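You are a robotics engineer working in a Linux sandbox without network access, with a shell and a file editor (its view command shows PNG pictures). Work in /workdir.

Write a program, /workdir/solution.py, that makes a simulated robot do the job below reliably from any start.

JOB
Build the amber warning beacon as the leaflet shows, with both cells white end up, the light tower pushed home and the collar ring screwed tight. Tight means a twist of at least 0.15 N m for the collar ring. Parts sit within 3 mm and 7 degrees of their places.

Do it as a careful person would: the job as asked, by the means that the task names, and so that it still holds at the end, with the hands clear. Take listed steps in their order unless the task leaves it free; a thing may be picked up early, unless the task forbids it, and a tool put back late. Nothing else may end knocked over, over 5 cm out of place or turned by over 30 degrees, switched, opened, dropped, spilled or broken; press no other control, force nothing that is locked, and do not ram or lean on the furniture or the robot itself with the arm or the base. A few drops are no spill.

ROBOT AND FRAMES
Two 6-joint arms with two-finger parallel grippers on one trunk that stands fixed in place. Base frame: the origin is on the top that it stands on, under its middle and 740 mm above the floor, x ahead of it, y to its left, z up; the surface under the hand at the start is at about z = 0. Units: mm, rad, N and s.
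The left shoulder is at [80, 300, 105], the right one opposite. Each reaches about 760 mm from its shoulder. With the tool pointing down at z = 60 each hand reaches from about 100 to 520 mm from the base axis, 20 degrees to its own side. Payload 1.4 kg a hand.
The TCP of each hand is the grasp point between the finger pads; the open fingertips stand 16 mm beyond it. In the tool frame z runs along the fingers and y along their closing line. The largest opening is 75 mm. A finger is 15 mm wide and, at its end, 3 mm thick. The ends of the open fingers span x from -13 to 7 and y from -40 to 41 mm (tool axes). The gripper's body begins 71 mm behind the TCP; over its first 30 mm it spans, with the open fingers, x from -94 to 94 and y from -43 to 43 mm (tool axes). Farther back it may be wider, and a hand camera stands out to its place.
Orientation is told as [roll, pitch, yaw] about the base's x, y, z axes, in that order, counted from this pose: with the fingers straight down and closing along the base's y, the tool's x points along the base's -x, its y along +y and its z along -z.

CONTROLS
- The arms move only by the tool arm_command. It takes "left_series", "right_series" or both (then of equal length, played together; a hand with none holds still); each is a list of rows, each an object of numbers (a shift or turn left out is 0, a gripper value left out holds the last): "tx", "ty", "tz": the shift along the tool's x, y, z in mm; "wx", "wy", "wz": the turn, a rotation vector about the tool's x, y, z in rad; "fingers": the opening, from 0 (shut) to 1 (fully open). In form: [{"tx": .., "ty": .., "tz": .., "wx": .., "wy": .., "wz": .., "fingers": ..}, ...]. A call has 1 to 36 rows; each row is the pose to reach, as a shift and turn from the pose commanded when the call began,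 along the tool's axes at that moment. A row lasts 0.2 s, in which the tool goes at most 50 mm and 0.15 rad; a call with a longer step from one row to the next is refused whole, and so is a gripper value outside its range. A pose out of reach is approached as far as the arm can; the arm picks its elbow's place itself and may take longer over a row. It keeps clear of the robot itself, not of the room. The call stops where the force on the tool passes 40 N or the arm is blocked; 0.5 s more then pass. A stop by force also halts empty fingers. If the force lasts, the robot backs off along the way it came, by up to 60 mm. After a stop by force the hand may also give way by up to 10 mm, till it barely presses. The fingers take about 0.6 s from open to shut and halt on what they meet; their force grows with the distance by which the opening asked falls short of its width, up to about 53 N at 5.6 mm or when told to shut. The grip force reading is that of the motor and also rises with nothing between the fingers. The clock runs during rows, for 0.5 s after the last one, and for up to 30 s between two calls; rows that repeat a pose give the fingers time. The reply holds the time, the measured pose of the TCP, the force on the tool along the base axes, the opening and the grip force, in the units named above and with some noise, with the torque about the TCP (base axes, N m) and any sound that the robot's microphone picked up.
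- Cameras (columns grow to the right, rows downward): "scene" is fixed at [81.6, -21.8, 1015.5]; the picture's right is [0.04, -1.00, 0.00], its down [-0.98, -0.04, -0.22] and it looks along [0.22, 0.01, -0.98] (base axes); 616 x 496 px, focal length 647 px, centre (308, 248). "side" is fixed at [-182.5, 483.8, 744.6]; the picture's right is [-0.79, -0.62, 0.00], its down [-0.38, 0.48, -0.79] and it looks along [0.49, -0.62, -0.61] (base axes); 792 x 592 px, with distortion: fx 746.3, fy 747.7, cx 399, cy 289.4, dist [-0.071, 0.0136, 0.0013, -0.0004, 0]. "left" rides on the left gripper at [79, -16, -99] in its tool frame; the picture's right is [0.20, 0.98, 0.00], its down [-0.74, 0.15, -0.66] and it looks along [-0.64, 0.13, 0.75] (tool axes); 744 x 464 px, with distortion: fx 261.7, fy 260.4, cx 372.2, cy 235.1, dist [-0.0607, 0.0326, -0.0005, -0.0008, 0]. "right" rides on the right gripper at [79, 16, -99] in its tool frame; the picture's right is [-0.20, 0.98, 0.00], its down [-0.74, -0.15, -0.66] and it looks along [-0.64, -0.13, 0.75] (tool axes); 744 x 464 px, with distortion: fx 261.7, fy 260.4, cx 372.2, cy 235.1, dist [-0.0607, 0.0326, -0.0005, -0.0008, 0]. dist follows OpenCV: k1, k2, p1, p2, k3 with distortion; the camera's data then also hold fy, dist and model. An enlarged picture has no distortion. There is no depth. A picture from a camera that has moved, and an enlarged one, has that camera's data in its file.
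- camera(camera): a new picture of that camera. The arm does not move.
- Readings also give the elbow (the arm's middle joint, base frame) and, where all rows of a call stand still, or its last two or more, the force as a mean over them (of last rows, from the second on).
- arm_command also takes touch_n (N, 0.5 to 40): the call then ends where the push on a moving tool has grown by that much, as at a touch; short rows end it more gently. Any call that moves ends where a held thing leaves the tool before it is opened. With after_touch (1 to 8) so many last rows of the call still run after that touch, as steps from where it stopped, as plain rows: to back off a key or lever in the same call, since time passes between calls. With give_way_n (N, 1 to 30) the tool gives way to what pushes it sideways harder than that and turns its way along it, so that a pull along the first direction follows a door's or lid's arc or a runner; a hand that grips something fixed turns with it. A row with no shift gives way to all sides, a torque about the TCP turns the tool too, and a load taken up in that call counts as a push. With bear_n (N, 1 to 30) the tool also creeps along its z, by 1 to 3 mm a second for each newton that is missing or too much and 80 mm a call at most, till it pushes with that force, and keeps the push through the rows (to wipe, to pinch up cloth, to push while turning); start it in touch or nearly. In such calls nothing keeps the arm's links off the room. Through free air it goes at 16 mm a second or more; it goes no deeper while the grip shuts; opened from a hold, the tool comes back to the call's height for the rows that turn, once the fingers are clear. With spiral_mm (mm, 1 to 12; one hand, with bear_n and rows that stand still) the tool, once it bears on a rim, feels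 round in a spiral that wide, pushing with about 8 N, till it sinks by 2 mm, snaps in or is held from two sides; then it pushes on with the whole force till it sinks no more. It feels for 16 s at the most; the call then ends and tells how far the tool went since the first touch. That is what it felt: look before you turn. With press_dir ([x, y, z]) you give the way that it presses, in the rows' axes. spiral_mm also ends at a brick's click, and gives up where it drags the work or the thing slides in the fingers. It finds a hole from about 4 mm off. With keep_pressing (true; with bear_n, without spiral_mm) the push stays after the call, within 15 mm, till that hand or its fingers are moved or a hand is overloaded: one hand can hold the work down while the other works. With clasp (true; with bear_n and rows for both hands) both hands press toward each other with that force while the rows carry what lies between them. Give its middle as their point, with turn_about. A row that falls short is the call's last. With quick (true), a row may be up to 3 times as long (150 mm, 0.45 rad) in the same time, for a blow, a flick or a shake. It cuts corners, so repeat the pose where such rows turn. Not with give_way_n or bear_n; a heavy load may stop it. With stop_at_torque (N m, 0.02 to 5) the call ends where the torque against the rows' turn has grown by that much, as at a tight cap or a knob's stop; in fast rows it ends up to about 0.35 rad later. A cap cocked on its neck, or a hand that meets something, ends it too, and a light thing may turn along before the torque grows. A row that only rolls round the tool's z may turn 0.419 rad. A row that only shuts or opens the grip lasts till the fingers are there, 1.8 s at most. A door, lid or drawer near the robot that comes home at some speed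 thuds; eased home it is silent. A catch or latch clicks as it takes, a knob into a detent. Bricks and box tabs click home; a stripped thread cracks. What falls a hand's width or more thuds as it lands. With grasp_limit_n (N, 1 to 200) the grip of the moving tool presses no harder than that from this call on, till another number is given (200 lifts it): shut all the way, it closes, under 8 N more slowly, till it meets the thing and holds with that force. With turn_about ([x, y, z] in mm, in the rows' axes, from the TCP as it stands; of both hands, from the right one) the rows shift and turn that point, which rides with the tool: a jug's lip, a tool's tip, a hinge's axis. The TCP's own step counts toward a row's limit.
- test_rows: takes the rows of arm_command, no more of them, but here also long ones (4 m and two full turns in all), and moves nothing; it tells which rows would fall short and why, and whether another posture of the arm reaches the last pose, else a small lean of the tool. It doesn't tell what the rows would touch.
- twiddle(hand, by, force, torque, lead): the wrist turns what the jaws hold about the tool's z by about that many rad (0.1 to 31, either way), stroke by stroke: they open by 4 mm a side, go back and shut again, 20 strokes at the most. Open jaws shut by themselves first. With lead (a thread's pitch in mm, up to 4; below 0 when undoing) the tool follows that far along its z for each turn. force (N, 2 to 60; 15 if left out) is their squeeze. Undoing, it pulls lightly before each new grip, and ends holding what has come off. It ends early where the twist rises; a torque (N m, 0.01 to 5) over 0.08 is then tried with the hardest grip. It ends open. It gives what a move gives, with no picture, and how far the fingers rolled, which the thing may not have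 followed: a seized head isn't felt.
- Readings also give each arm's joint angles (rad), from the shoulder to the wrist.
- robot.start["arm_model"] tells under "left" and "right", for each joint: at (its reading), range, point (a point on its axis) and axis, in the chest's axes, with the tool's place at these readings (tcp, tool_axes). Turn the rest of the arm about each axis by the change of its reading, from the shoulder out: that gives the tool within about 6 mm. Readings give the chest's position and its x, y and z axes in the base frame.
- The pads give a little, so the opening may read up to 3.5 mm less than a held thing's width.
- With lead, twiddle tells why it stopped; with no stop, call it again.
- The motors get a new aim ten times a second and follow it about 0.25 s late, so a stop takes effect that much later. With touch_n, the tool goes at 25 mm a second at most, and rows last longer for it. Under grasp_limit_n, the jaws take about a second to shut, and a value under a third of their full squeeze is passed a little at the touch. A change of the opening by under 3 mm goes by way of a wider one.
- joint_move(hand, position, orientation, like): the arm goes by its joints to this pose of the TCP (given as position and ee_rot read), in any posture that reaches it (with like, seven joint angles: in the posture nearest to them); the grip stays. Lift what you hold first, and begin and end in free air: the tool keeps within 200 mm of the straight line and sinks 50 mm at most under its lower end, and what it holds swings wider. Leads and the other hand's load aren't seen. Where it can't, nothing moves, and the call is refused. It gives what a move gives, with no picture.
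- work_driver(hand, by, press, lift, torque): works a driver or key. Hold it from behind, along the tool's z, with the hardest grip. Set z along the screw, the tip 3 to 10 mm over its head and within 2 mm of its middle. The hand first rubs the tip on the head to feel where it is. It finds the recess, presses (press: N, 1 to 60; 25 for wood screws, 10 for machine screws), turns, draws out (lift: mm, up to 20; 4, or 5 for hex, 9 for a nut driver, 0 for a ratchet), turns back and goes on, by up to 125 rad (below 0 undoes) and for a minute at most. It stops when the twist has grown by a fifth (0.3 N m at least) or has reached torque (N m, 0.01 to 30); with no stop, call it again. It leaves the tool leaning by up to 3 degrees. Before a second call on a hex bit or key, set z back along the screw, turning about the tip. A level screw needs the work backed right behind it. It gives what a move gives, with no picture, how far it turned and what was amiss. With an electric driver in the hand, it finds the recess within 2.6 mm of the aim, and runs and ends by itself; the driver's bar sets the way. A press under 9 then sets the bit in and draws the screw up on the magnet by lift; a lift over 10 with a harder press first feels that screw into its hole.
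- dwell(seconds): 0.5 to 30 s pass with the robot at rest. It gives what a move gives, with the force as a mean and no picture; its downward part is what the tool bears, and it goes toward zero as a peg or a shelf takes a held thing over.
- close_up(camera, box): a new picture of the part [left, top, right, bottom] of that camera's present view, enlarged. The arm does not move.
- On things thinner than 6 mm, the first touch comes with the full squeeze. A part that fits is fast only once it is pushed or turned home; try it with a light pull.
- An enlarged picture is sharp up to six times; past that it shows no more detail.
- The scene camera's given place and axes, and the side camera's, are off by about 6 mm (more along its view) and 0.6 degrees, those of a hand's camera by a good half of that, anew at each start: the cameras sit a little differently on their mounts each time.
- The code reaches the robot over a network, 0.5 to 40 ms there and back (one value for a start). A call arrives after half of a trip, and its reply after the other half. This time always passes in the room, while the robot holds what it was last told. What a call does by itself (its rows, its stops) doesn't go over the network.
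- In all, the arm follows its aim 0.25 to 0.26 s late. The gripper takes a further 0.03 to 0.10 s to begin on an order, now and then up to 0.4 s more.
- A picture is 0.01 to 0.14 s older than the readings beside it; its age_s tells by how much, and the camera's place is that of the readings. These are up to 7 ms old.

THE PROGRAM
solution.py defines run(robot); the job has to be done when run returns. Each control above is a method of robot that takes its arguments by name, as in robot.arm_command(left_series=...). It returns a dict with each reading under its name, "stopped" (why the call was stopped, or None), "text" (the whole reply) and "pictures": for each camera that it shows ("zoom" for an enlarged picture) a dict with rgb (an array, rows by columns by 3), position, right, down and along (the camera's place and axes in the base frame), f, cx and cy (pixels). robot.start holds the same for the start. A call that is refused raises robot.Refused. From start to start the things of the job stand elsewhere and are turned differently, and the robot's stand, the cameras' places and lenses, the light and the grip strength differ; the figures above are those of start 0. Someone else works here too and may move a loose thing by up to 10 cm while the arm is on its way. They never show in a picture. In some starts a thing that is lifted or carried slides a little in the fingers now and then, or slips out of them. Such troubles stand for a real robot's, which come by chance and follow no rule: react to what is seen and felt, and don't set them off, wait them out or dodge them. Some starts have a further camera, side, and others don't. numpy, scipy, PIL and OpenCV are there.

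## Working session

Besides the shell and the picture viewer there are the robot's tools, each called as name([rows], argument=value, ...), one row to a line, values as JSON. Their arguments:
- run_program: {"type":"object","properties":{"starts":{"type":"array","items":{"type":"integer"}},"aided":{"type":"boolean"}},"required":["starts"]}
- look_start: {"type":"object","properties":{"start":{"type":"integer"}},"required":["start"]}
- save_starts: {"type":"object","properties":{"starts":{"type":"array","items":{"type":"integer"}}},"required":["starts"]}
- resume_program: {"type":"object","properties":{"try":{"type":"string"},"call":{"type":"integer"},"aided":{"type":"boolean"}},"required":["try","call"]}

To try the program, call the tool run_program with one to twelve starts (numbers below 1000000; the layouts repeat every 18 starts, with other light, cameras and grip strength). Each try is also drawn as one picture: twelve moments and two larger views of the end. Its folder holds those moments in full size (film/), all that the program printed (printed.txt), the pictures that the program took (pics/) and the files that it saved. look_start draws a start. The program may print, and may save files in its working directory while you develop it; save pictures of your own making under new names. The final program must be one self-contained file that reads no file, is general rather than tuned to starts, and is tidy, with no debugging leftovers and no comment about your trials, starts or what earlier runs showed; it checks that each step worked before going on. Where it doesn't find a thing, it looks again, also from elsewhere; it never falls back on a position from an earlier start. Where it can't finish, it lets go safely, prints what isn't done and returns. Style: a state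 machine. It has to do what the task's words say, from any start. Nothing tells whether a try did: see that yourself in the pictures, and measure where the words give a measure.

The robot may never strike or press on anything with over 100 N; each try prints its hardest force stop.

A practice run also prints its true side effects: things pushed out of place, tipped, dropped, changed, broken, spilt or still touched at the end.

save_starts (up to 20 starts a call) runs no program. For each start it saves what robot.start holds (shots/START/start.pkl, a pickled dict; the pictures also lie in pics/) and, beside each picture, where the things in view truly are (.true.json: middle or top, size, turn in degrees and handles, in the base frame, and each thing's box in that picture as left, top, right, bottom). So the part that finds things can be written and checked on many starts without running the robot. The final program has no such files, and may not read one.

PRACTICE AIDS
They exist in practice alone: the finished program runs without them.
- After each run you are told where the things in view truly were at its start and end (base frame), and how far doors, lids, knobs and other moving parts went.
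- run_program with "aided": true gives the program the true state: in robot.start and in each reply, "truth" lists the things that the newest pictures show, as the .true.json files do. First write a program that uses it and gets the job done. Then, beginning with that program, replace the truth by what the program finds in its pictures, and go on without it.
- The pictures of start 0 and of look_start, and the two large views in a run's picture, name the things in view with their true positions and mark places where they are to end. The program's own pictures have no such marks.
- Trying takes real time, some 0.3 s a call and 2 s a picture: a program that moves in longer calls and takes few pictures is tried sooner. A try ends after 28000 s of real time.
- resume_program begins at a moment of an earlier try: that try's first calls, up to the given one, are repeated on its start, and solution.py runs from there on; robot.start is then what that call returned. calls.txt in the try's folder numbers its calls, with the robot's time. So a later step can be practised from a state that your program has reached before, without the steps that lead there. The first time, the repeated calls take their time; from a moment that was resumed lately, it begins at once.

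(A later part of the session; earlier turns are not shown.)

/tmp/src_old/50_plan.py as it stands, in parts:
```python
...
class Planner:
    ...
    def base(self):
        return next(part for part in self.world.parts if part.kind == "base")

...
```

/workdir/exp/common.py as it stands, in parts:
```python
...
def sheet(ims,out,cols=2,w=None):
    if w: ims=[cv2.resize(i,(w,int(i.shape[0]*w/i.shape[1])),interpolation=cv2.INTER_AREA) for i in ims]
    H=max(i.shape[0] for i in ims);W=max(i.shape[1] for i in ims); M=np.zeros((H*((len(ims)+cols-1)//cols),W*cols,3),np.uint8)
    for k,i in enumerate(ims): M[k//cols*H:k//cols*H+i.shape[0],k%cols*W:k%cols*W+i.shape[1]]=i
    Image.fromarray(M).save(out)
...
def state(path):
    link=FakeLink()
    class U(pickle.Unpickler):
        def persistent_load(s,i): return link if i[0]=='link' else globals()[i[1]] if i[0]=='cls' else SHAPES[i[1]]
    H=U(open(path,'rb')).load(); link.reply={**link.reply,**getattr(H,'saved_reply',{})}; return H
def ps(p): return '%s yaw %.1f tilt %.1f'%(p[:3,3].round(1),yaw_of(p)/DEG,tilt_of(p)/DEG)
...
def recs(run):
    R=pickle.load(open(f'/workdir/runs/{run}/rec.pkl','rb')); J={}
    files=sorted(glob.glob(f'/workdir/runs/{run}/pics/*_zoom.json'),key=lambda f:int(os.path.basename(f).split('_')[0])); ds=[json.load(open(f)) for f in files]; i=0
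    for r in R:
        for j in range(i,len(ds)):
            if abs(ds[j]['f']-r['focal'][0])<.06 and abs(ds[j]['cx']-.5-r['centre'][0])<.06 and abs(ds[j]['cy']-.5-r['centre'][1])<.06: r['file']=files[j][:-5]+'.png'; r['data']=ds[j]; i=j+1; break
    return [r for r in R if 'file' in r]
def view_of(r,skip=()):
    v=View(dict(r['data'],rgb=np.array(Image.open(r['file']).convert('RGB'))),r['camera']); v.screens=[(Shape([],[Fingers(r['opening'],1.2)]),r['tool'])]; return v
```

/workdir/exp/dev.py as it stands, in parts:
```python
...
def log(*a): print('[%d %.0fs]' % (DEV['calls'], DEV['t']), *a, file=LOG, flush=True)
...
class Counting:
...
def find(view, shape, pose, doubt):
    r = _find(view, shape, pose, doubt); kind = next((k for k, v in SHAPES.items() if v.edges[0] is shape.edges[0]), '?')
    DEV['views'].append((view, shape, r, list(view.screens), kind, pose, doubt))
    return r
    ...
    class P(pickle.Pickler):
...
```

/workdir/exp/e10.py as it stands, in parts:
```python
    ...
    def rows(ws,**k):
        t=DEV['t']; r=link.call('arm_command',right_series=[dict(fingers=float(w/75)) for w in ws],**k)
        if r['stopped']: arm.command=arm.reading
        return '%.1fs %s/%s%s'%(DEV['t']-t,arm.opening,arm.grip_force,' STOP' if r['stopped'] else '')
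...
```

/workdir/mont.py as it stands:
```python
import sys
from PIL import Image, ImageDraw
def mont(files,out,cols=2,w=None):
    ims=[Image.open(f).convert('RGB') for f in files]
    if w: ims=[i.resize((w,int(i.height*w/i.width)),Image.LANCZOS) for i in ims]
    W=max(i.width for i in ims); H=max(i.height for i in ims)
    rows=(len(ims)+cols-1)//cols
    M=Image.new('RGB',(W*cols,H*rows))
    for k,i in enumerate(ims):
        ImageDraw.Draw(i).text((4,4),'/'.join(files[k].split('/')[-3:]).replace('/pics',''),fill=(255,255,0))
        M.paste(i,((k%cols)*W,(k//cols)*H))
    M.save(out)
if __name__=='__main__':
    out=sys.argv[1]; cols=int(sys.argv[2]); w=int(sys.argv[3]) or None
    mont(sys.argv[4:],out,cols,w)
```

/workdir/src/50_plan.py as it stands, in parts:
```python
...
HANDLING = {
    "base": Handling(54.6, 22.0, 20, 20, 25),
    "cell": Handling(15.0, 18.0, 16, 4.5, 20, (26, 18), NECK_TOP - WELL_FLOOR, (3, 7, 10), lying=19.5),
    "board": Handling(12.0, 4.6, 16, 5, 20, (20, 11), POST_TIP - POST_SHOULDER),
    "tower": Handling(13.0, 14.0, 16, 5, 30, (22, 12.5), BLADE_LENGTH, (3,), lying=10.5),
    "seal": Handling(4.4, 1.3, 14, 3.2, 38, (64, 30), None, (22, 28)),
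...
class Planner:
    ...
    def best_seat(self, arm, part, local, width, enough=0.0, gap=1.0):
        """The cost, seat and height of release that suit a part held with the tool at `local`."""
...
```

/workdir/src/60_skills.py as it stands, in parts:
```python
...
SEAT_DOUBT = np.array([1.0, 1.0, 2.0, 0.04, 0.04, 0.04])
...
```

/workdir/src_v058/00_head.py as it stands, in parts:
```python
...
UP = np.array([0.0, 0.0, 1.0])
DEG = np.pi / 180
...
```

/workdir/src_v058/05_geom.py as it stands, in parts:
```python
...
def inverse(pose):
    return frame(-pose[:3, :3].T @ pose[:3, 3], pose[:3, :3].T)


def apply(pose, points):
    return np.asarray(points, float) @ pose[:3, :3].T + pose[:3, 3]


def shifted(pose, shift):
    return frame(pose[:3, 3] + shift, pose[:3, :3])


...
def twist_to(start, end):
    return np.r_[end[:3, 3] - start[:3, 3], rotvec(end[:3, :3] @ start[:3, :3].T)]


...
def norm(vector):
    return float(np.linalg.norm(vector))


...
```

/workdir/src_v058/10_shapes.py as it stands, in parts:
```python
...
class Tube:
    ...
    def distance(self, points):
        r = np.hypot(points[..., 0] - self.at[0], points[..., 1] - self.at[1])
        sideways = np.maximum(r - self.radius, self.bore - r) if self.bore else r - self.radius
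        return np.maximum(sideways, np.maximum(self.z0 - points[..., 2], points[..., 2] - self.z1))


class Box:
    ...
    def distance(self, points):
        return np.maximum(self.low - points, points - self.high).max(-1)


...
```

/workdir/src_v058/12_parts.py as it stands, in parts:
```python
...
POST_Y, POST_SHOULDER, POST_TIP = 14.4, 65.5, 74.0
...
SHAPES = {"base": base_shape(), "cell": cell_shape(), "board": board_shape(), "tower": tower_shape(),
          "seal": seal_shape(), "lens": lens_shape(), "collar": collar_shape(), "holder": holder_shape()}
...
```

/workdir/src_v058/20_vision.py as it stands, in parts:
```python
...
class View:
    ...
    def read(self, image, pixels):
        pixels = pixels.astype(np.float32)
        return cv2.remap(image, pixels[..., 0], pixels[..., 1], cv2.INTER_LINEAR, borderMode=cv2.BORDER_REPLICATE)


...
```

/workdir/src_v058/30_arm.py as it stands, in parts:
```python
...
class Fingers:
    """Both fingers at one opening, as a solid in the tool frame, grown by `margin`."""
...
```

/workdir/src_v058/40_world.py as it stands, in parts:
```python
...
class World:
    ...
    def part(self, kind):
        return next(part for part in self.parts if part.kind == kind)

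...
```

```bash
cd /workdir && awk -F'[][ ]' '$2>=162 && $2<=200' runs/058_start191/log.txt | grep -v 'look\|STATE\|ALIGN' | cut -c1-120; D=runs/058_start191/my; python mont.py pics/m1.png 2 600 $D/168_base_cell.jpg $D/170_base_cell.jpg $D/238_base_cell.jpg $D/240_base_cell.jpg
```

```text
[162 266s]   off cell away 0.82 side -0.96 h 19.78 [ 0.2 -0.   0. ]
[163 267s]    arm l 1  F [-0.8, 0.1, 1.5] T [0.02, 0.03, 0.02] w 14.3 17.0  
[164 267s]   off cell away 0.74 side -0.34 h 18.46 [0.1 0.1 0.1]
[165 269s]    arm l 1  F [-0.4, 0.0, -0.5] T [0.01, 0.01, 0.05] w 14.3 16.1  
[166 269s]   off cell away 0.76 side -0.33 h 18.42 [0.  0.1 0. ]
[167 270s]    arm l 1  F [-0.2, 0.5, -0.9] T [-0.03, 0.01, -0.01] w 14.3 16.2  
[168 270s]   off cell away 0.81 side -0.52 h 18.05 [0.1 0.1 0.1]
[169 272s]    arm l 1  F [0.0, 0.2, 0.3] T [-0.02, 0.0, -0.02] w 14.3 15.7  
[170 272s]   off cell away 0.80 side -0.47 h 18.07 [0.1 0.2 0. ]
[171 274s]    arm l 1  F [0.2, 0.3, 0.4] T [0.03, -0.01, -0.04] w 14.3 16.0  
[172 274s]   off cell away 0.53 side 0.70 h 17.42 [-0.4 -0.2  0. ]
[173 276s]    arm l 6  F [-1.8, 3.0, 2.3] T [0.08, -0.02, 0.01] w 14.3 15.9  
[174 276s]   off cell away 0.56 side 0.48 h 17.11 [-1.1  0.  -0.2]
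[175 278s]    arm l 2  F [0.0, 0.0, -0.2] T [0.0, 0.01, 0.0] w 14.3 16.4  
[176 278s]   off cell away 0.66 side -0.56 h 17.63 [-0.6  0.2 -0.2]
[177 280s]    arm l 1  F [-0.7, 0.8, -1.0] T [-0.03, 0.02, -0.01] w 14.3 16.4  
[178 280s]   off cell away -0.41 side -0.17 h 19.10 [ 0.1  0.3 -0.2]
[179 282s]    arm l 5  F [-0.2, -1.0, 1.5] T [0.02, -0.03, 0.0] w 14.3 16.2  
[180 282s]   off cell away -0.94 side 1.85 h 17.73 [-0.4 -0.3 -0.2]
[181 284s]    arm l 2  F [-0.6, -0.2, 0.0] T [-0.04, 0.0, -0.03] w 14.3 15.6  
[182 284s]   off cell away -0.86 side 1.16 h 19.41 [-0.2 -0.  -0.2]
[183 286s]    arm l 1  F [0.8, -0.3, 0.0] T [-0.03, 0.02, -0.02] w 14.3 16.3  
[184 286s]   off cell away -0.92 side 1.54 h 21.94 [-0.6 -0.4 -0.2]
[185 287s]    arm l 1  F [1.2, -0.2, 0.6] T [-0.01, 0.05, -0.04] w 14.3 16.2  
[186 287s]   off cell away -1.11 side 1.11 h 21.95 [-0.1 -0.   0.3]
[187 289s]    arm l 1  F [0.3, 0.5, -0.1] T [-0.02, -0.01, 0.0] w 14.3 16.3  
[188 289s]   off cell away -0.97 side 0.76 h 21.15 [-0.1  0.   0.3]
[189 290s]    arm l 1  F [0.2, 0.9, -0.3] T [-0.03, -0.02, -0.01] w 14.3 16.0  
[190 290s]   off cell away 0.46 side -1.50 h 20.45 [ 0.3  0.1 -0. ]
[191 292s]    arm l 1  F [0.8, -0.2, -0.4] T [0.0, -0.03, 0.01] w 14.3 16.1  
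[192 292s]   off cell away -0.16 side -0.11 h 20.95 [ 0.4 -0.4 -0.1]
[193 295s]    arm l 6  F [0.0, 1.3, 1.5] T [0.06, 0.03, -0.02] w 14.3 16.0  
[194 295s]   off cell away 0.10 side 1.11 h 17.62 [-0.4 -0.2 -0.1]
[195 296s]    arm l 2  F [0.5, -0.4, 0.2] T [-0.01, 0.04, 0.05] w 14.3 15.9  
[196 296s]   off cell away 0.29 side 0.22 h 19.35 [-0.   0.1 -0.3]
[197 298s]    arm l 1  F [-1.8, -0.3, 0.1] T [0.01, 0.02, 0.03] w 14.3 16.2  
[198 298s]   off cell away -0.20 side 0.13 h 20.56 [-0.1 -0.  -0.4]
[199 300s]    arm l 1  F [0.3, 0.6, -0.8] T [0.01, -0.04, 0.03] w 14.3 15.6  
[200 300s]   off cell away -1.45 side 0.46 h 21.04 [0.  0.2 0.1]
```

View /workdir/pics/m1.png

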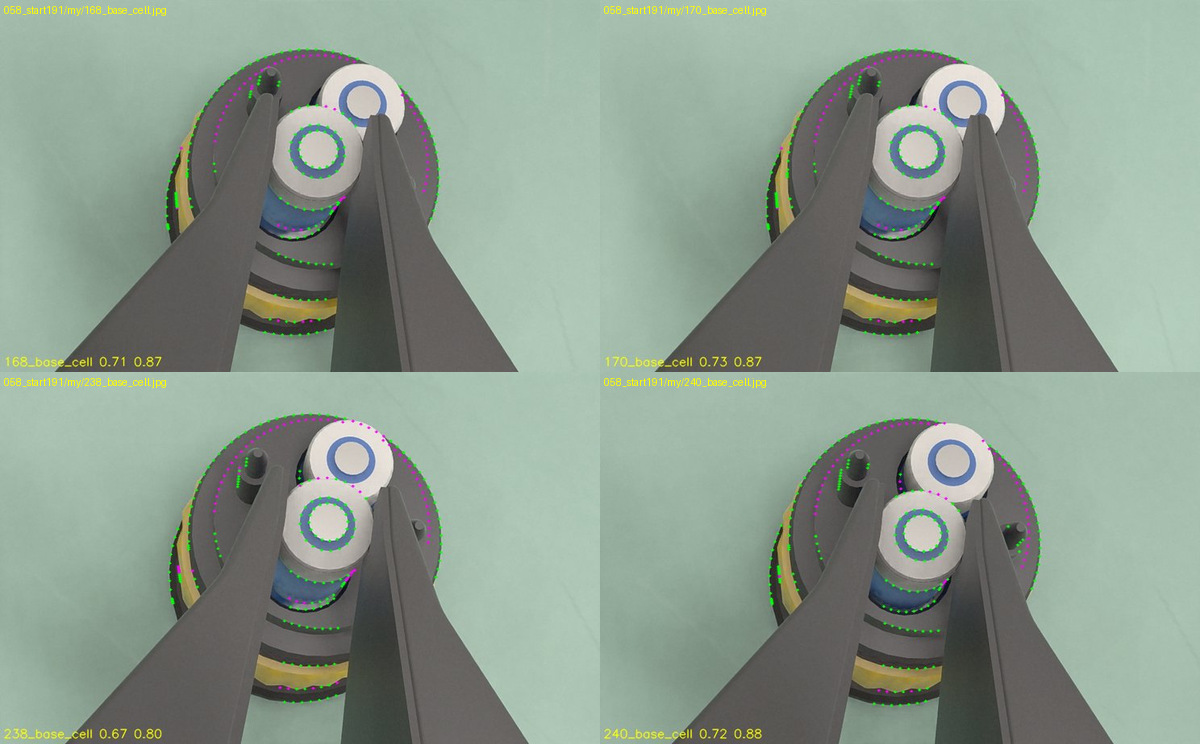

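```bash
cd /workdir && cat > exp/o7.py <<'E'
exec(open('/workdir/exp/common.py').read())
import re
POSTS=np.array([(0,y,z,1.66 if z>POST_SHOULDER else 2.65) for y in (-POST_Y,POST_Y) for z in np.arange(55,73,2.5)])
for run in ('046','058'):
  for d in sorted(glob.glob(f'runs/{run}_start*')):
    L=open(d+'/log.txt').read(); out=[]
    for call,kind in re.findall(r'STATE (\d+) fit\n.*== \w+ (\w+)',L):
        if kind not in ('cell','board','tower'): continue
        J=state(f'{d}/state_{call}.pkl'); arm=J.holding; part=arm.held; P=J.planner
        cost,seat,rel=P.best_seat(arm,part,inverse(part.local),arm.opening,gap=0.4)
        if seat is None: out.append(kind+' none'); continue
        tool=shifted(seat@inverse(part.local),UP*rel)
        g=[(Fingers(w,0).distance(apply(inverse(tool),POSTS[:,:3]))-POSTS[:,3]).min() for w in (arm.opening,arm.opening+HANDLING[kind].clear)]
        out.append('%s r%d %.1f/%.1f'%(kind[0],rel,*g))
    print(d[5:],' | '.join(out))
E
OMP_NUM_THREADS=1 python exp/o7.py
```

```text
046_start170 c r3 0.6/2.6 | c r3 3.4/1.1 | b r0 4.0/1.5 | t r3 13.4/13.4
046_start171 c r3 3.4/1.2 | c r3 3.6/1.3 | b r0 5.6/8.1 | t r3 13.6/13.6 | t r3 13.3/13.3
046_start172 c r3 0.2/2.4 | c r3 3.2/1.0 | b r0 5.7/8.0 | t r3 14.5/14.5
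046_start173 c r3 0.3/1.7 | c r3 3.7/1.4 | b r0 5.6/8.1 | t r3 14.9/14.9
046_start174 c r3 3.1/0.9 | c r3 3.8/1.5 | b r0 5.6/8.1 | t r3 15.4/15.4
046_start175 c r3 3.5/1.3 | c r3 2.8/0.5 | b r0 5.7/8.1 | t r3 15.1/15.1
046_start176 c r3 3.6/1.3 | c r7 0.5/0.5 | b r0 5.6/8.1 | t r3 11.6/11.6
046_start177 c r3 0.4/2.6 | c r3 3.5/1.3 | b r0 5.6/8.1 | t r3 14.5/14.5 | t r3 7.5/7.5
046_start178 c r3 -0.8/1.4 | c r3 3.9/1.6 | b r0 5.6/8.1 | t r3 13.6/13.6 | t r3 20.3/20.3
046_start179 c r3 0.1/1.8 | c r3 1.5/1.3 | b r0 3.7/1.4 | t r3 15.8/15.8
046_start180 c r3 0.0/2.3 | c r3 3.6/1.9 | b r0 6.5/7.9 | t r3 14.1/14.1
046_start181 c r3 0.3/2.3 | c r3 3.0/0.8 | b r0 5.6/8.0 | t r3 12.5/12.5
058_start182 c r3 3.4/1.1 | c r3 2.6/1.1 | b r0 5.6/8.1 | t r3 15.5/15.5
058_start183 c r3 3.4/1.1 | c r3 3.4/1.2 | b r0 5.7/8.1 | t r3 15.3/15.3
058_start184 c r3 0.6/1.8 | c r3 3.2/0.9 | b r0 5.9/8.0 | t r3 8.8/8.8
058_start185 c r3 3.6/1.4 | c r3 1.3/0.8 | c r3 2.8/0.6 | b r0 3.3/1.3 | t r3 11.3/11.3
058_start186 c r3 0.3/2.2 | c r3 3.1/0.8 | b r0 5.7/8.2 | t r3 5.9/6.9
058_start187 c r3 0.9/2.6 | c r3 1.0/1.0 | b r0 5.8/8.2
058_start188 c r3 3.3/1.0 | c r3 0.9/0.7 | b r0 3.1/1.2 | t r3 14.1/14.1
058_start189 c r3 0.3/1.6 | c r3 2.0/1.4 | b r0 5.6/8.1 | t r3 14.8/14.8
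058_start190 c r3 3.4/1.2 | c r7 -0.6/0.3 | b r0 5.7/8.1 | t r3 22.1/22.1
058_start191 c r3 0.9/2.5 | c r3 3.3/1.0 | c r3 1.9/0.8 | b r0 5.7/8.1 | t r3 13.8/13.8
058_start192 c r3 3.7/1.4 | c r3 3.5/1.3 | b r0 5.5/8.0 | t r3 11.6/11.6
058_start193 c r3 3.6/1.3 | c r3 3.2/1.0 | b r0 5.6/8.0 | t r3 15.5/15.5
```

```bash
cd /workdir && cat > exp/o8.py <<'E'
exec(open('/workdir/exp/common.py').read())
R={r['name']:r for r in recs('058_start191')}
POSTS=np.array([(0,y,z,1.66 if z>POST_SHOULDER else 2.65) for y in (-POST_Y,POST_Y) for z in np.arange(55,74.1,1)])
for n in ('172','174','180','194','238','240'):
    r=R[n+'_base_cell']; base=r['fits'][0]['pose']; cell=r['fits'][-1]['pose']; tool=r['tool']; F=Fingers(r['opening'],0)
    p=apply(inverse(tool)@base,POSTS[:,:3]); g=F.distance(p)-POSTS[:,3]; i=g.argmin()
    other=[w[1] for w in r['world'] if w[0]=='cell' and w[2]][0]; wb=r['world'][0][1]
    oc=apply(inverse(tool)@base@inverse(wb)@other,SHAPES['cell'].cloud)
    print(n,'post gap %.1f at'%g[i],POSTS[i],'tool',p[i],'cell gap %.1f'%F.distance(oc).min(),'base',ps(base),'cell in tool',ps(inverse(tool)@cell), 'tips in base',[apply(inverse(base)@tool,np.array([x,s*7.2,16])).round(1) for x in(-4.7,7) for s in(-1,1)])
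E
OMP_NUM_THREADS=1 python exp/o8.py; python - <<'E'
from PIL import Image
import pickle,sys
exec(open('/workdir/exp/common.py').read())
R={r['name']:r for r in recs('058_start191')}
ims=[(255*(np.array(Image.open(R[n+'_base_cell']['file']).convert('RGB'))/255)**.6).astype(np.uint8)[40:400,160:600] for n in ('172','174','180','194')]
sheet([cv2.resize(i,None,fx=1.4,fy=1.4,interpolation=cv2.INTER_CUBIC) for i in ims],'/workdir/pics/m1.png',2)
E
```

```text
172 post gap 4.7 at [ 0.   14.4  65.    2.65] tool [-10.14  17.36  19.01] cell gap 9.8 base [250.1 -45.    0.1] yaw 24.6 tilt 0.2 cell in tool [-19.5  -0.1  26.4] yaw -89.6 tilt 126.2 tips in base [array([11.5, -7.2, 71.4]), array([ 4.3,  5.2, 71.3]), array([  5.4, -10.7,  80.7]), array([-1.9,  1.8, 80.6])]
174 post gap 4.4 at [ 0.   14.4  65.    2.65] tool [-9.68 17.09 18.98] cell gap 9.8 base [250.2 -44.8  -0.6] yaw 24.6 tilt 0.1 cell in tool [-19.4  -0.1  26.4] yaw -89.8 tilt 126.3 tips in base [array([11.6, -6.9, 71.1]), array([ 4.4,  5.6, 70.9]), array([  5.5, -10.2,  80.5]), array([-1.7,  2.3, 80.3])]
180 post gap 6.2 at [ 0.   14.4  65.    2.65] tool [-9.71 18.88 20.08] cell gap 10.9 base [250.5 -45.1  -0.1] yaw 24.5 tilt 0.1 cell in tool [-19.7  -0.1  26.4] yaw -89.5 tilt 125.8 tips in base [array([13.2, -8. , 71.8]), array([ 6. ,  4.5, 71.6]), array([  7.1, -11.4,  81.1]), array([-0.1,  1. , 80.9])]
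194 post gap 5.2 at [ 0.   14.4  65.    2.65] tool [-10.13  17.88  19.38] cell gap 10.2 base [249.8 -45.3  -0. ] yaw 24.5 tilt 0.1 cell in tool [-19.6  -0.1  26.4] yaw -89.6 tilt 125.9 tips in base [array([12.1, -7.5, 71.6]), array([ 4.8,  4.9, 71.5]), array([  5.9, -11. ,  81. ]), array([-1.3,  1.5, 80.8])]
238 post gap 3.8 at [ 0.   14.4  74.    1.66] tool [-0.22 15.5  17.23] cell gap 11.3 base [249.  -44.9   0.4] yaw 24.8 tilt 0.3 cell in tool [-19.5  -0.   26.2] yaw -90.3 tilt 125.8 tips in base [array([ 9.4, -6.6, 71.3]), array([ 5.7,  7.3, 71.2]), array([ 2.6, -8.4, 80.7]), array([-1.1,  5.5, 80.6])]
240 post gap 2.4 at [  0.   -14.4   74.     1.66] tool [  8.69 -11.82  20.11] cell gap 8.2 base [249.4 -44.5   0.2] yaw 24.8 tilt 0.3 cell in tool [-19.6  -0.   26.4] yaw -90.2 tilt 126.1 tips in base [array([ 9.7, -7. , 65.8]), array([ 6. ,  6.9, 65.7]), array([ 2.9, -8.8, 75.1]), array([-0.8,  5.1, 75.1])]
```

View /workdir/pics/m1.png

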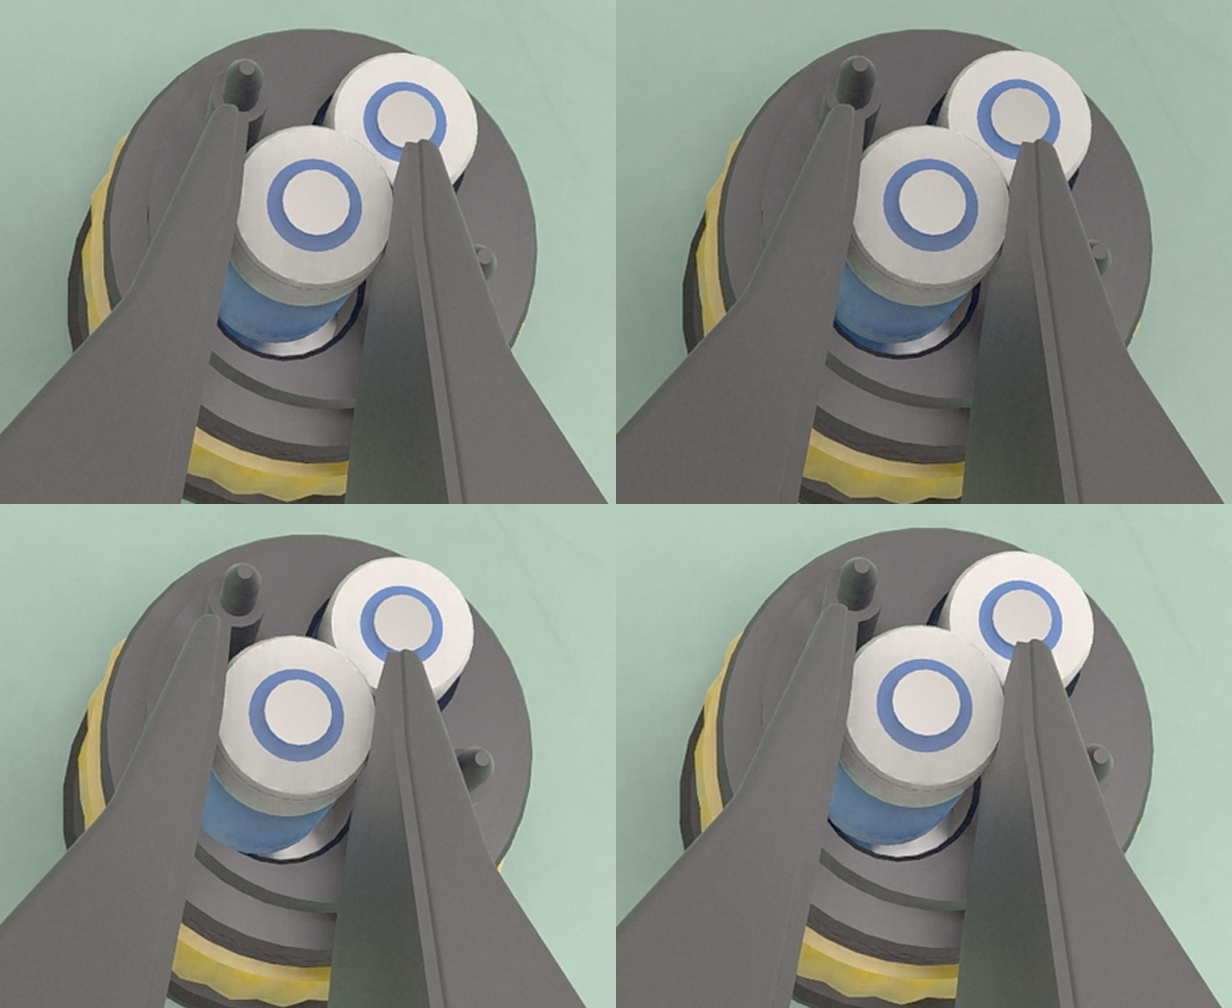

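```bash
cd /workdir && ls runs/058_start193 | grep -v state_; ls runs/058_start193/film | head -20; for k in 182 183 184 185 186 188 189 190 191 192 193; do echo -n "$k: "; awk '/== FIT tower/{f=1} /== UNSEAT/{f=0} f' runs/058_start$k/log.txt | grep 'off tower\|press_home =>' | tail -2 | cut -d']' -f2- | tr '\n' ' '; awk '/== CHECK/{c=1} /== (FETCH|UNSEAT|FIT)/{c=0} c' runs/058_start$k/log.txt | grep 'look tower' | tail -1 | cut -d']' -f2-4; done
```

```text
calls.txt
film
film.png
log.txt
my
pics
printed.txt
rec.pkl
solution.py
00_0s.png
01_40s.png
02_66s.png
03_85s.png
04_139s.png
05_179s.png
06_233s.png
07_289s.png
08_358s.png
09_418s.png
10_518s.png
11_642s.png
182:    off tower away 0.10 side 0.24 h 12.71 [-0.1 -0.  -0.1]  press_home => True cpu 0.0  look tower q 0.87 n 122 moved [-0.63  0.66  0.88] [0.5 0.6 0.5] sd [1. 1. 2.
183:    off tower away -0.34 side -0.18 h 13.21 [-0.2  0.1  0.4]  press_home => True cpu 0.0  look tower q 0.76 n 107 moved [-1.08 -0.85  0.24] [-0.5  0.6  0.5] sd [1. 1. 2.
184:    off tower away 0.01 side -0.08 h 13.71 [-0.4  0.1 -0.1]  press_home => True cpu 0.0  look tower q 0.77 n 61 moved [0.03 0.41 0.4 ] [ 0.4  0.5 -0. ] sd [1. 1. 2.
185:    off tower away -0.34 side 0.22 h 12.71 [ 0.  -0.1  0.2]  press_home => True cpu 0.0  look tower q 0.83 n 116 moved [-0.9   0.64  0.61] [0.1 0.8 0.2] sd [1. 1. 2.
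186:    off tower away -0.16 side -0.37 h 13.26 [ 0.3 -0.  -0.2]  press_home => True cpu 0.0  look tower q 0.82 n 115 moved [-0.76  0.77  0.5 ] [-0.1  0.9 -0.1] sd [1. 1. 2.
188:    off tower away 0.39 side 0.04 h 12.60 [ 0.2 -0.1  0. ]  press_home => True cpu 0.0  look tower q 0.82 n 65 moved [-0.19 -0.37 -0.09] [-0.   0.7 -1.6] sd [1. 1. 2.
189:    off tower away 0.39 side -0.15 h 13.15 [ 0.2 -0.   0.1]  press_home => True cpu 0.0  look tower q 0.86 n 121 moved [-1.45 -0.21  0.55] [-0.   0.   1.8] sd [1. 1. 2.
190:    off tower away -0.44 side -0.01 h 12.64 [-0.1  0.1  1.1]  press_home => True cpu 0.0  look tower q 0.87 n 69 moved [-0.32 -0.72 -0.52] [ 0.7  0.6 -0.2] sd [1. 1. 2.
191:    off tower away 0.02 side -0.15 h 11.98 [-0.2  0.5 -0.3]  press_home => True cpu 0.0  look tower q 0.73 n 102 moved [ 0.05 -0.88 -0.13] [-0.7  0.3  0.7] sd [1. 1. 2.
192:    off tower away -0.21 side 0.42 h 11.46 [ 0.   0.1 -0.4]  press_home => True cpu 0.0  look tower q 0.85 n 67 moved [ 0.04 -0.73 -0.21] [-0.2  0.5  0.7] sd [1. 1. 2.
193:    off tower away 0.40 side 0.20 h 11.61 [-0.   0.1  0.3]  press_home => True cpu 0.0  look tower q 0.86 n 68 moved [-0.12  0.14 -0.3 ] [-0.3  0.3  0.9] sd [1. 1. 2.
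```

```bash
cd /workdir && cat > exp/o9.py <<'E'
exec(open('/workdir/exp/common.py').read())
for run in ('058_start193','058_start191','058_start192'):
    print(run)
    for r in recs(run):
        W={}
        for w in r['world']: W[w[0]]=w
        if not W['tower'][2] or r['fits'][0]['kind']!='base' or W['lens'][2]: continue
        v=view_of(r); base=r['fits'][0]['pose']; out=[]
        for kind in ('board','tower'):
            exp=base@inverse(W['base'][1])@W[kind][1]
            res=find(v,SHAPES[kind],exp,np.diag((SEAT_DOUBT*[1.5,1.5,.3,1,1,1])**2)); t=twist_to(exp,res.pose)
            out.append('%s q%.2f %s %s'%(kind,res.quality,t[:3].round(1),(t[3:]/DEG).round(1)))
        print('  ',r['name'],*out)
E
OMP_NUM_THREADS=1 python exp/o9.py | awk 'NR%2==1 || /start/'
```

```text
058_start193
   243_base_seal board q0.55 [-0.3  0.3  0.1] [-0.1  0.2  0.1] tower q0.43 [-0.3  0.2 -0.1] [-0.6  0.4 -0.4]
   247_base_seal board q0.60 [-0.4  0.3 -0.2] [-0.1  0.9 -0.2] tower q0.67 [-0.3  0.2 -0.2] [-0.6  0.2 -0.9]
   256_base board q0.62 [ 0.5 -0.  -0.4] [-1.3  4.6 -1.5] tower q0.82 [ 1.4 -0.3  0.2] [-1.6  4.7 -1. ]
   265_base board q0.76 [ 0.3  0.  -0.3] [-1.2  4.3  1. ] tower q0.85 [1.  0.4 0.2] [-0.8  3.2  1.6]
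   294_base_lens board q0.53 [ 0.4  0.1 -0.4] [-1.   3.5  0.9] tower q0.31 [ 1.4  0.2 -0. ] [-0.4  0.4 -0.1]
   298_base_lens board q0.26 [ 0.5  0.1 -0.2] [-0.5  1.9  0.4] tower q0.13 [1.4 0.3 0.1] [ 0.1  0.2 -0.1]
   302_base_lens board q0.19 [ 0.6 -0.   0.1] [-0.   0.2  0.5] tower q0.12 [ 1.4 -0.1  0.1] [ 0.3  0.5 -0.6]
   309_base_lens board q0.23 [0.6 0.1 0.1] [-0.2  0.9  0.7] tower q0.14 [ 1.5  0.4 -0. ] [0.3 0.3 0.3]
058_start191
   387_base_seal board q0.54 [-0.  -0.1 -0.2] [-0.1  0.1  0.5] tower q0.43 [-0.1 -0.2 -0.1] [-0.7  0.4  0.3]
   391_base_seal board q0.54 [-0.3 -0.3  0.1] [0.2 0.7 0.6] tower q0.63 [-0.1 -0.2 -0.2] [-0.5  0.2 -0.3]
   395_base_seal board q0.55 [-0.3 -0.3  0. ] [0.3 0.5 0.5] tower q0.61 [-0.2 -0.3 -0.1] [-0.5  0.3 -0.6]
   404_base board q0.63 [ 0.4  0.1 -0.6] [-1.4  2.7 -0.3] tower q0.82 [ 0.9 -0.2  0.3] [-1.8  3.  -0. ]
   417_base board q0.73 [ 0.3  0.1 -0.4] [-1.7  2.9 -0.2] tower q0.84 [0.5 0.6 0.1] [-1.   2.4  0.4]
   442_base_lens board q0.59 [ 0.6  0.  -0.1] [-0.7  1.9 -0.3] tower q0.46 [1.2 0.2 0.1] [-1.3  2.3 -0.6]
   446_base_lens board q0.29 [ 0.4 -0.3 -0.1] [-0.8  1.7 -0.1] tower q0.13 [ 1.  -0.2  0.1] [-0.3  0.3 -0.6]
   450_base_lens board q0.28 [ 0.2 -0.2 -0. ] [-1.   1.8  0. ] tower q0.12 [ 0.9 -0.1  0.1] [-0.3  0.3 -0.5]
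   454_base_lens board q0.28 [ 0.2 -0.2 -0. ] [-0.8  1.7 -0.2] tower q0.12 [ 1.  -0.1  0.1] [-0.1  0.4 -0.8]
   458_base_lens board q0.30 [ 0.4 -0.2  0.1] [-0.8  0.4 -0.3] tower q0.12 [ 0.9 -0.1  0.1] [-0.3  0.3 -0.7]
   462_base_lens board q0.30 [ 0.2 -0.2  0. ] [-0.7  1.9 -0.2] tower q0.12 [ 0.9 -0.   0.1] [-0.1  0.5 -0.8]
   466_base_lens board q0.32 [ 0.2 -0.2 -0.1] [-1.   1.9 -0.2] tower q0.10 [ 0.9 -0.1  0.1] [-0.5  0.2 -0.3]
   470_base_lens board q0.29 [ 0.2 -0.1 -0. ] [-0.5  1.8 -0.1] tower q0.12 [ 0.9 -0.1  0.1] [-0.2  0.4 -0.6]
   477_base_lens board q0.29 [ 0.4 -0.1 -0. ] [-0.7  1.9 -0.1] tower q0.14 [1.2 0.1 0.1] [-0.4  0.3 -0.4]
058_start192
   307_base_seal board q0.61 [-0.3 -0.5 -0.1] [-0.3  0.6 -0.3] tower q0.46 [-0.5 -0.6  0.2] [-0.1  0.6  0.1]
   311_base_seal board q0.58 [-0.4 -0.5 -0.1] [-0.   0.3  0.4] tower q0.70 [-0.6 -0.6  0.4] [0.8 0.2 0.3]
   315_base_seal board q0.53 [-0.3 -0.5 -0.3] [-0.2  0.4  0.8] tower q0.71 [-0.5 -0.5  0.2] [0.7 0.3 0.5]
   319_base_seal board q0.51 [-0.3 -0.4 -0.2] [-0.2  0.7  0.1] tower q0.82 [-0.6 -0.6  0.4] [ 0.6  0.2 -0.2]
   323_base_seal board q0.52 [-0.4 -0.5 -0.1] [-0.1  0.5  0.3] tower q0.80 [-0.6 -0.6  0.3] [0.7 0.3 0.1]
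   332_base board q0.59 [ 0.2  0.1 -0.9] [-0.3  0.1  0.8] tower q0.71 [ 0.2 -0.4  0.1] [-0.7  0.2  1. ]
   340_base board q0.70 [ 0.2 -0.  -0.4] [-0.3 -0.1  1. ] tower q0.82 [-0.3  0.2  0.2] [0.6 0.4 1.5]
   363_base_lens board q0.55 [ 0.   0.2 -0.3] [-1.   1.3  1.8] tower q0.42 [-0.   0.1  0. ] [-1.   0.4  0.4]
   367_base_lens board q0.34 [ 0.1 -0.  -0.3] [-0.6  0.9  0.6] tower q0.17 [0.2 0.1 0. ] [0.1 0.2 0.4]
   371_base_lens board q0.18 [ 0.1 -0.  -0. ] [ 0.4 -0.8  0.7] tower q0.15 [ 0.1 -0.1  0. ] [-0.3 -0.1  0.5]
   375_base_lens board q0.19 [ 0.   0.  -0.1] [ 0.6 -0.7  0.6] tower q0.20 [ 0. -0. -0.] [-0.2 -0.2  0.3]
```

View /workdir/runs/058_start193/film.png

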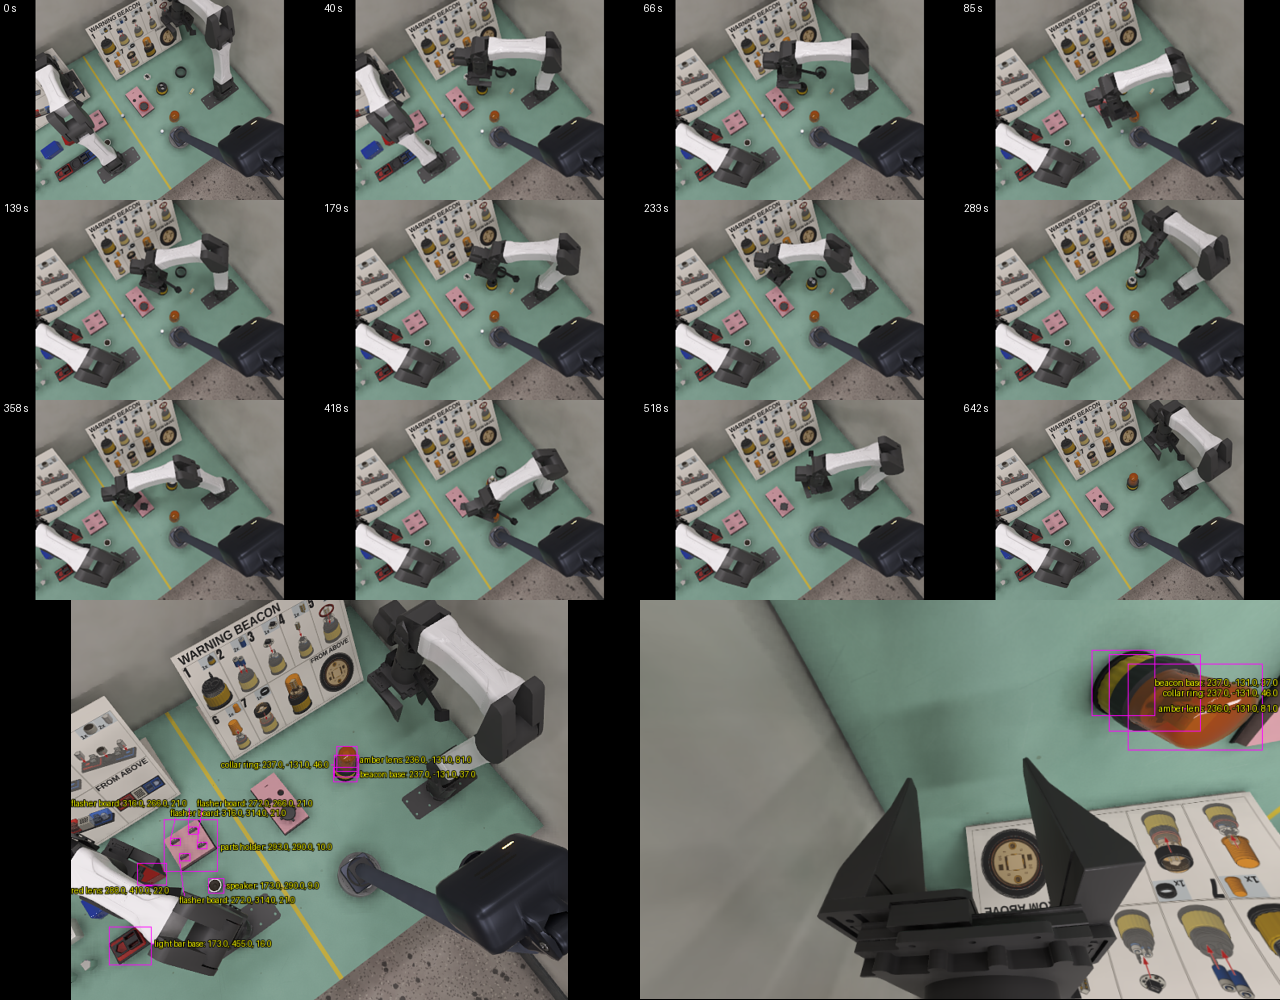

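```bash
cd /workdir && cat > exp/o10.py <<'E'
exec(open('/workdir/exp/common.py').read())
for d in sorted(sum((glob.glob(f'runs/{r}_start*') for r in sys.argv[1:]),[])):
    run=d[5:]; rows=[]
    for r in recs(run):
        W={}
        for w in r['world']: W[w[0]]=w
        if not W['tower'][2] or r['fits'][0]['kind']!='base' or W['lens'][2] or r['held']: continue
        if 'seal' not in r['name'] and r['name'][4:]!='base': continue
        v=view_of(r); base=r['fits'][0]['pose']
        exp=base@inverse(W['base'][1])@W['tower'][1]
        res=find(v,SHAPES['tower'],exp,np.diag((SEAT_DOUBT*[1.5,1.5,.3,1.5,1.5,1])**2)); t=twist_to(exp,res.pose); mid=apply(res.pose,UP*8.4)-apply(exp,UP*8.4)
        if res.quality>.55: rows.append('%s q%.2f off %.1f tilt %.1f'%(r['name'][:3],res.quality,norm(mid[:2]),norm(t[3:5])/DEG))
    print(run,' | '.join(rows[-3:]))
E
(OMP_NUM_THREADS=1 python exp/o10.py 046 043 > /tmp/a.txt & OMP_NUM_THREADS=1 python exp/o10.py 058 042 060 > /tmp/b.txt; wait); cat /tmp/a.txt /tmp/b.txt
```

```text
043_start154 371 q0.89 off 2.0 tilt 5.0 | 382 q0.82 off 1.9 tilt 4.1 | 390 q0.77 off 2.0 tilt 5.7
043_start156 426 q0.75 off 1.5 tilt 1.7 | 437 q0.82 off 0.9 tilt 2.9
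043_start157 340 q0.75 off 1.0 tilt 1.2 | 348 q0.87 off 0.5 tilt 0.5 | 356 q0.80 off 0.5 tilt 1.3
043_start159 266 q0.83 off 0.4 tilt 0.2 | 273 q0.93 off 0.7 tilt 0.6 | 282 q0.78 off 0.5 tilt 0.7
043_start161 292 q0.72 off 1.4 tilt 2.1 | 299 q0.87 off 1.5 tilt 1.9 | 311 q0.77 off 0.4 tilt 0.1
043_start162 304 q0.64 off 1.5 tilt 2.6 | 313 q0.77 off 2.1 tilt 5.3 | 321 q0.81 off 1.7 tilt 5.1
043_start164 
043_start165 
043_start166 273 q0.95 off 1.3 tilt 4.2 | 279 q0.93 off 1.3 tilt 3.9 | 291 q0.68 off 1.4 tilt 4.6
043_start167 269 q0.73 off 1.3 tilt 3.1 | 280 q0.93 off 2.3 tilt 4.2 | 288 q0.75 off 1.5 tilt 4.4
043_start168 267 q0.83 off 0.9 tilt 1.6 | 274 q0.89 off 1.3 tilt 0.8 | 285 q0.79 off 0.6 tilt 0.7
043_start169 327 q0.78 off 0.2 tilt 1.3 | 329 q0.84 off 0.4 tilt 0.6 | 331 q0.71 off 0.7 tilt 0.3
046_start170 239 q0.88 off 1.8 tilt 4.3 | 250 q0.80 off 1.5 tilt 3.8 | 258 q0.74 off 1.7 tilt 4.5
046_start171 326 q0.81 off 1.4 tilt 3.6 | 333 q0.89 off 1.4 tilt 3.7 | 342 q0.71 off 1.8 tilt 5.1
046_start172 302 q0.77 off 1.0 tilt 0.7 | 309 q0.84 off 0.3 tilt 0.6 | 317 q0.84 off 0.6 tilt 0.3
046_start173 297 q0.73 off 0.9 tilt 1.4 | 305 q0.82 off 0.5 tilt 1.0 | 313 q0.79 off 0.6 tilt 1.4
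046_start174 294 q0.75 off 0.7 tilt 0.6 | 301 q0.77 off 0.1 tilt 0.5 | 312 q0.80 off 0.3 tilt 0.5
046_start175 283 q0.80 off 0.2 tilt 1.0 | 290 q0.90 off 1.1 tilt 0.6 | 299 q0.78 off 0.2 tilt 1.2
046_start176 311 q0.77 off 0.3 tilt 0.3 | 318 q0.77 off 0.3 tilt 0.6 | 329 q0.79 off 0.2 tilt 0.3
046_start177 285 q0.81 off 1.9 tilt 4.8 | 291 q0.84 off 1.1 tilt 2.8 | 299 q0.75 off 1.4 tilt 3.6
046_start178 551 q0.65 off 1.2 tilt 2.8 | 557 q0.93 off 2.0 tilt 3.7 | 569 q0.76 off 1.6 tilt 4.3
046_start179 271 q0.77 off 1.8 tilt 5.0 | 277 q0.91 off 1.8 tilt 5.1 | 285 q0.55 off 2.1 tilt 5.8
046_start180 286 q0.71 off 0.3 tilt 0.5
046_start181 365 q0.77 off 0.7 tilt 0.8 | 372 q0.77 off 0.2 tilt 0.8 | 384 q0.81 off 0.4 tilt 1.0
042_start152 323 q0.74 off 0.6 tilt 0.4 | 330 q0.82 off 0.2 tilt 0.8 | 339 q0.76 off 0.4 tilt 0.9
042_start153 230 q0.71 off 0.6 tilt 1.4 | 241 q0.93 off 0.6 tilt 0.2 | 249 q0.76 off 0.9 tilt 0.8
042_start155 347 q0.70 off 2.4 tilt 4.5 | 358 q0.79 off 2.6 tilt 4.7 | 370 q0.63 off 2.5 tilt 4.3
042_start158 347 q0.77 off 0.6 tilt 0.5 | 354 q0.78 off 0.3 tilt 0.5 | 364 q0.81 off 0.4 tilt 0.5
042_start160 433 q0.56 off 0.7 tilt 0.8 | 444 q0.79 off 0.1 tilt 1.0 | 455 q0.83 off 0.4 tilt 1.0
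042_start163 322 q0.82 off 0.8 tilt 0.2 | 331 q0.81 off 0.2 tilt 0.6 | 340 q0.69 off 0.4 tilt 0.8
058_start182 323 q0.83 off 2.6 tilt 4.2 | 334 q0.82 off 2.3 tilt 4.7 | 341 q0.80 off 2.3 tilt 4.3
058_start183 348 q0.90 off 1.9 tilt 4.8 | 357 q0.89 off 1.6 tilt 4.3 | 366 q0.74 off 1.8 tilt 5.1
058_start184 248 q0.86 off 0.4 tilt 0.2 | 254 q0.93 off 0.7 tilt 0.6 | 264 q0.74 off 0.2 tilt 0.7
058_start185 347 q0.87 off 0.7 tilt 1.4 | 355 q0.89 off 0.9 tilt 0.4 | 364 q0.81 off 0.4 tilt 0.8
058_start186 373 q0.65 off 1.8 tilt 4.9 | 381 q0.89 off 2.3 tilt 5.4 | 390 q0.79 off 1.9 tilt 5.7
058_start187 
058_start188 270 q0.80 off 0.9 tilt 0.2 | 276 q0.82 off 0.3 tilt 0.5 | 284 q0.78 off 0.5 tilt 0.7
058_start189 331 q0.67 off 1.6 tilt 3.3 | 342 q0.90 off 2.4 tilt 4.4 | 350 q0.87 off 1.8 tilt 4.6
058_start190 302 q0.77 off 0.9 tilt 0.5 | 313 q0.85 off 0.4 tilt 0.7 | 321 q0.80 off 0.4 tilt 0.6
058_start191 406 q0.83 off 1.4 tilt 3.1 | 417 q0.84 off 1.1 tilt 2.9 | 424 q0.74 off 1.7 tilt 4.5
058_start192 334 q0.68 off 0.7 tilt 0.6 | 340 q0.82 off 0.2 tilt 0.7 | 350 q0.81 off 0.3 tilt 0.7
058_start193 258 q0.75 off 2.1 tilt 4.4 | 265 q0.85 off 1.6 tilt 3.9 | 277 q0.76 off 2.0 tilt 5.3
060_start187 327 q0.87 off 0.6 tilt 1.1 | 335 q0.90 off 0.9 tilt 0.4 | 342 q0.81 off 0.1 tilt 1.1
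```

```bash
cd /workdir && for r in 058_start182 058_start183 058_start186 058_start189 058_start191 058_start193 046_start170 046_start171 046_start179 X 058_start184 058_start185 058_start188 058_start190 058_start192 046_start172 046_start173 046_start174 046_start175; do [ $r = X ] && echo level: && continue; echo "$r $(awk '/== FIT seal/{f=1;s=""} /== SETTLE/{if(f)print s;f=0} f&&/INSERT/{s=s" rel"$NF} f&&/off seal/{s=s"\n"$5" "$6" "$7" "$8" "$9" "$10} f&&/  arm /{match($0,/F \[[^]]*\]/); s=s" "substr($0,RSTART+2,RLENGTH-2)}' runs/$r/log.txt | sed -n '1p;$p' | tr '\n' ' ') $(grep 'direct =>' runs/$r/log.txt | grep -E ', (22|28), ' | tail -1 | sed 's/.*(.\(right\|left\)., //; s/, .skew.*//')"; done | cut -c1-220
```

```text
058_start182  rel28 [0.7, 0.1, 0.2] away -0.30 side 0.07 h 28.91 [0.6, 0.7, -0.2] [0.0, 0.3, 1.2] [0.5, 0.8, 0.4] [0.6, 0.3, -0.5]  [1, 0]
058_start183  rel28 [1.2, 1.2, 0.0] away -0.00 side 0.28 h 29.58 [0.9, -0.3, 1.3] [0.3, 0.0, 0.1] [0.3, 0.0, 0.9] [-1.6, 0.2, -0.7]  [1, 0]
058_start186  rel28 [-0.6, 0.6, 0.8] away -0.11 side -0.25 h 28.61 [1.3, -0.6, 0.7] [0.8, -0.3, -0.9] [0.5, 0.1, 0.0] [-0.1, 0.2, -0.3]  [-1, 0]
058_start189  rel28 [0.4, 0.7, 0.6] away -0.12 side 0.08 h 30.91 [0.7, 0.1, 0.1] [0.1, 0.3, 1.1] [-0.8, 0.6, -0.7] [0.3, -0.4, 0.4]  [-1, 0]
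058_start191  rel28 [-0.1, 0.2, -0.9] away -0.03 side 0.65 h 29.94 [0.2, 1.8, 0.3] [0.1, 0.5, -0.3] [0.3, 0.2, 0.6] [-1.2, -1.2, -0.8]  [1, 0]
058_start193  rel28 [-0.1, 1.8, 0.0] away -0.14 side -0.54 h 29.51 [-0.1, -0.3, 0.5] [0.6, 0.2, 0.4] [0.3, 0.1, 0.4] [0.6, 0.1, -0.4]  [1, 0]
046_start170  rel28 [1.1, 0.8, 0.7] away -0.01 side 0.15 h 28.59 [-0.1, -0.2, 0.1] [0.9, -0.6, -0.3] [0.9, 0.1, 0.7] [-1.1, -0.2, -0.8]  [1, 0]
046_start171  rel28 [-0.6, -0.2, -1.0] away 0.32 side -0.52 h 28.33 [0.5, 0.4, 0.2] [-0.1, -0.7, 0.2] [0.3, -0.5, -0.4]  [1, 0]
046_start179  rel28 [-0.1, 0.5, 1.1] away -0.28 side -0.35 h 29.21 [0.0, 0.5, 0.1] [-0.2, -0.7, -0.7] [-0.2, -0.6, -0.3] [-0.4, -0.3, -1.0]  [1, 0]
level:
058_start184  rel28 [0.5, 0.4, 0.6] away -0.03 side -0.04 h 30.52 [-0.1, -0.7, 0.5] [0.7, -0.9, 0.6] [0.0, -0.2, -0.8] [-0.3, 0.0, -0.6]  [1, 0]
058_start185  rel28 [-0.1, -0.1, 0.6] away -0.20 side 0.45 h 30.15 [0.8, 1.1, 0.4] [0.2, 0.1, -0.4] [-0.5, 0.7, 0.7] [-1.0, 0.6, -1.3]  [-1, 0]
058_start188  rel28 [-0.2, -0.7, 0.1] away 0.65 side 0.04 h 30.44 [-0.2, -0.2, -0.6] [0.7, -0.4, 0.3] [-0.3, -0.2, -0.3] [0.3, 0.6, -0.8]  [1, 0]
058_start190  rel28 [0.5, -0.2, 0.1] away -0.21 side 0.22 h 31.13 [1.0, 0.4, 0.1] [-1.2, -0.3, 0.7] [-0.1, 0.3, 0.9] [-0.2, -0.1, -0.7]  [1, 0]
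058_start192  rel28 [0.9, 0.4, -0.5] away -0.35 side 0.44 h 29.29 [-0.4, -0.8, 0.4] [-0.2, 0.7, -0.6] [0.0, 0.1, 0.0] [-0.4, -0.1, -0.8]  [1, 0]
046_start172  rel28 [1.2, -0.2, 0.3] away -0.29 side -0.11 h 29.56 [-0.1, -1.1, 0.6] [0.9, -0.5, 0.2] [0.7, 0.1, 0.0] [0.4, 0.5, -0.4]  [1, 0]
046_start173  rel28 [1.2, -0.3, -0.3] away -0.08 side -0.20 h 29.50 [0.0, 0.3, 0.7] [-0.8, -0.3, 1.4] [-0.1, -0.2, 0.2] [-1.4, -1.0, -1.1]  [1, 0]
046_start174  rel28 [0.1, 0.1, -0.3] away -0.43 side 0.31 h 29.61 [-0.4, 0.1, 0.3] [-0.1, 1.0, 0.4] [0.2, 0.2, -0.6] [-0.1, -0.6, 0.0]  [1, 0]
046_start175  rel28 [1.7, 1.9, 0.6] away -0.14 side 0.46 h 29.48 [0.4, -0.5, -0.2] [-0.7, -0.6, -0.3] [0.1, -0.1, -0.1] [-0.1, -1.5, -0.1]  [-1, 0]
```

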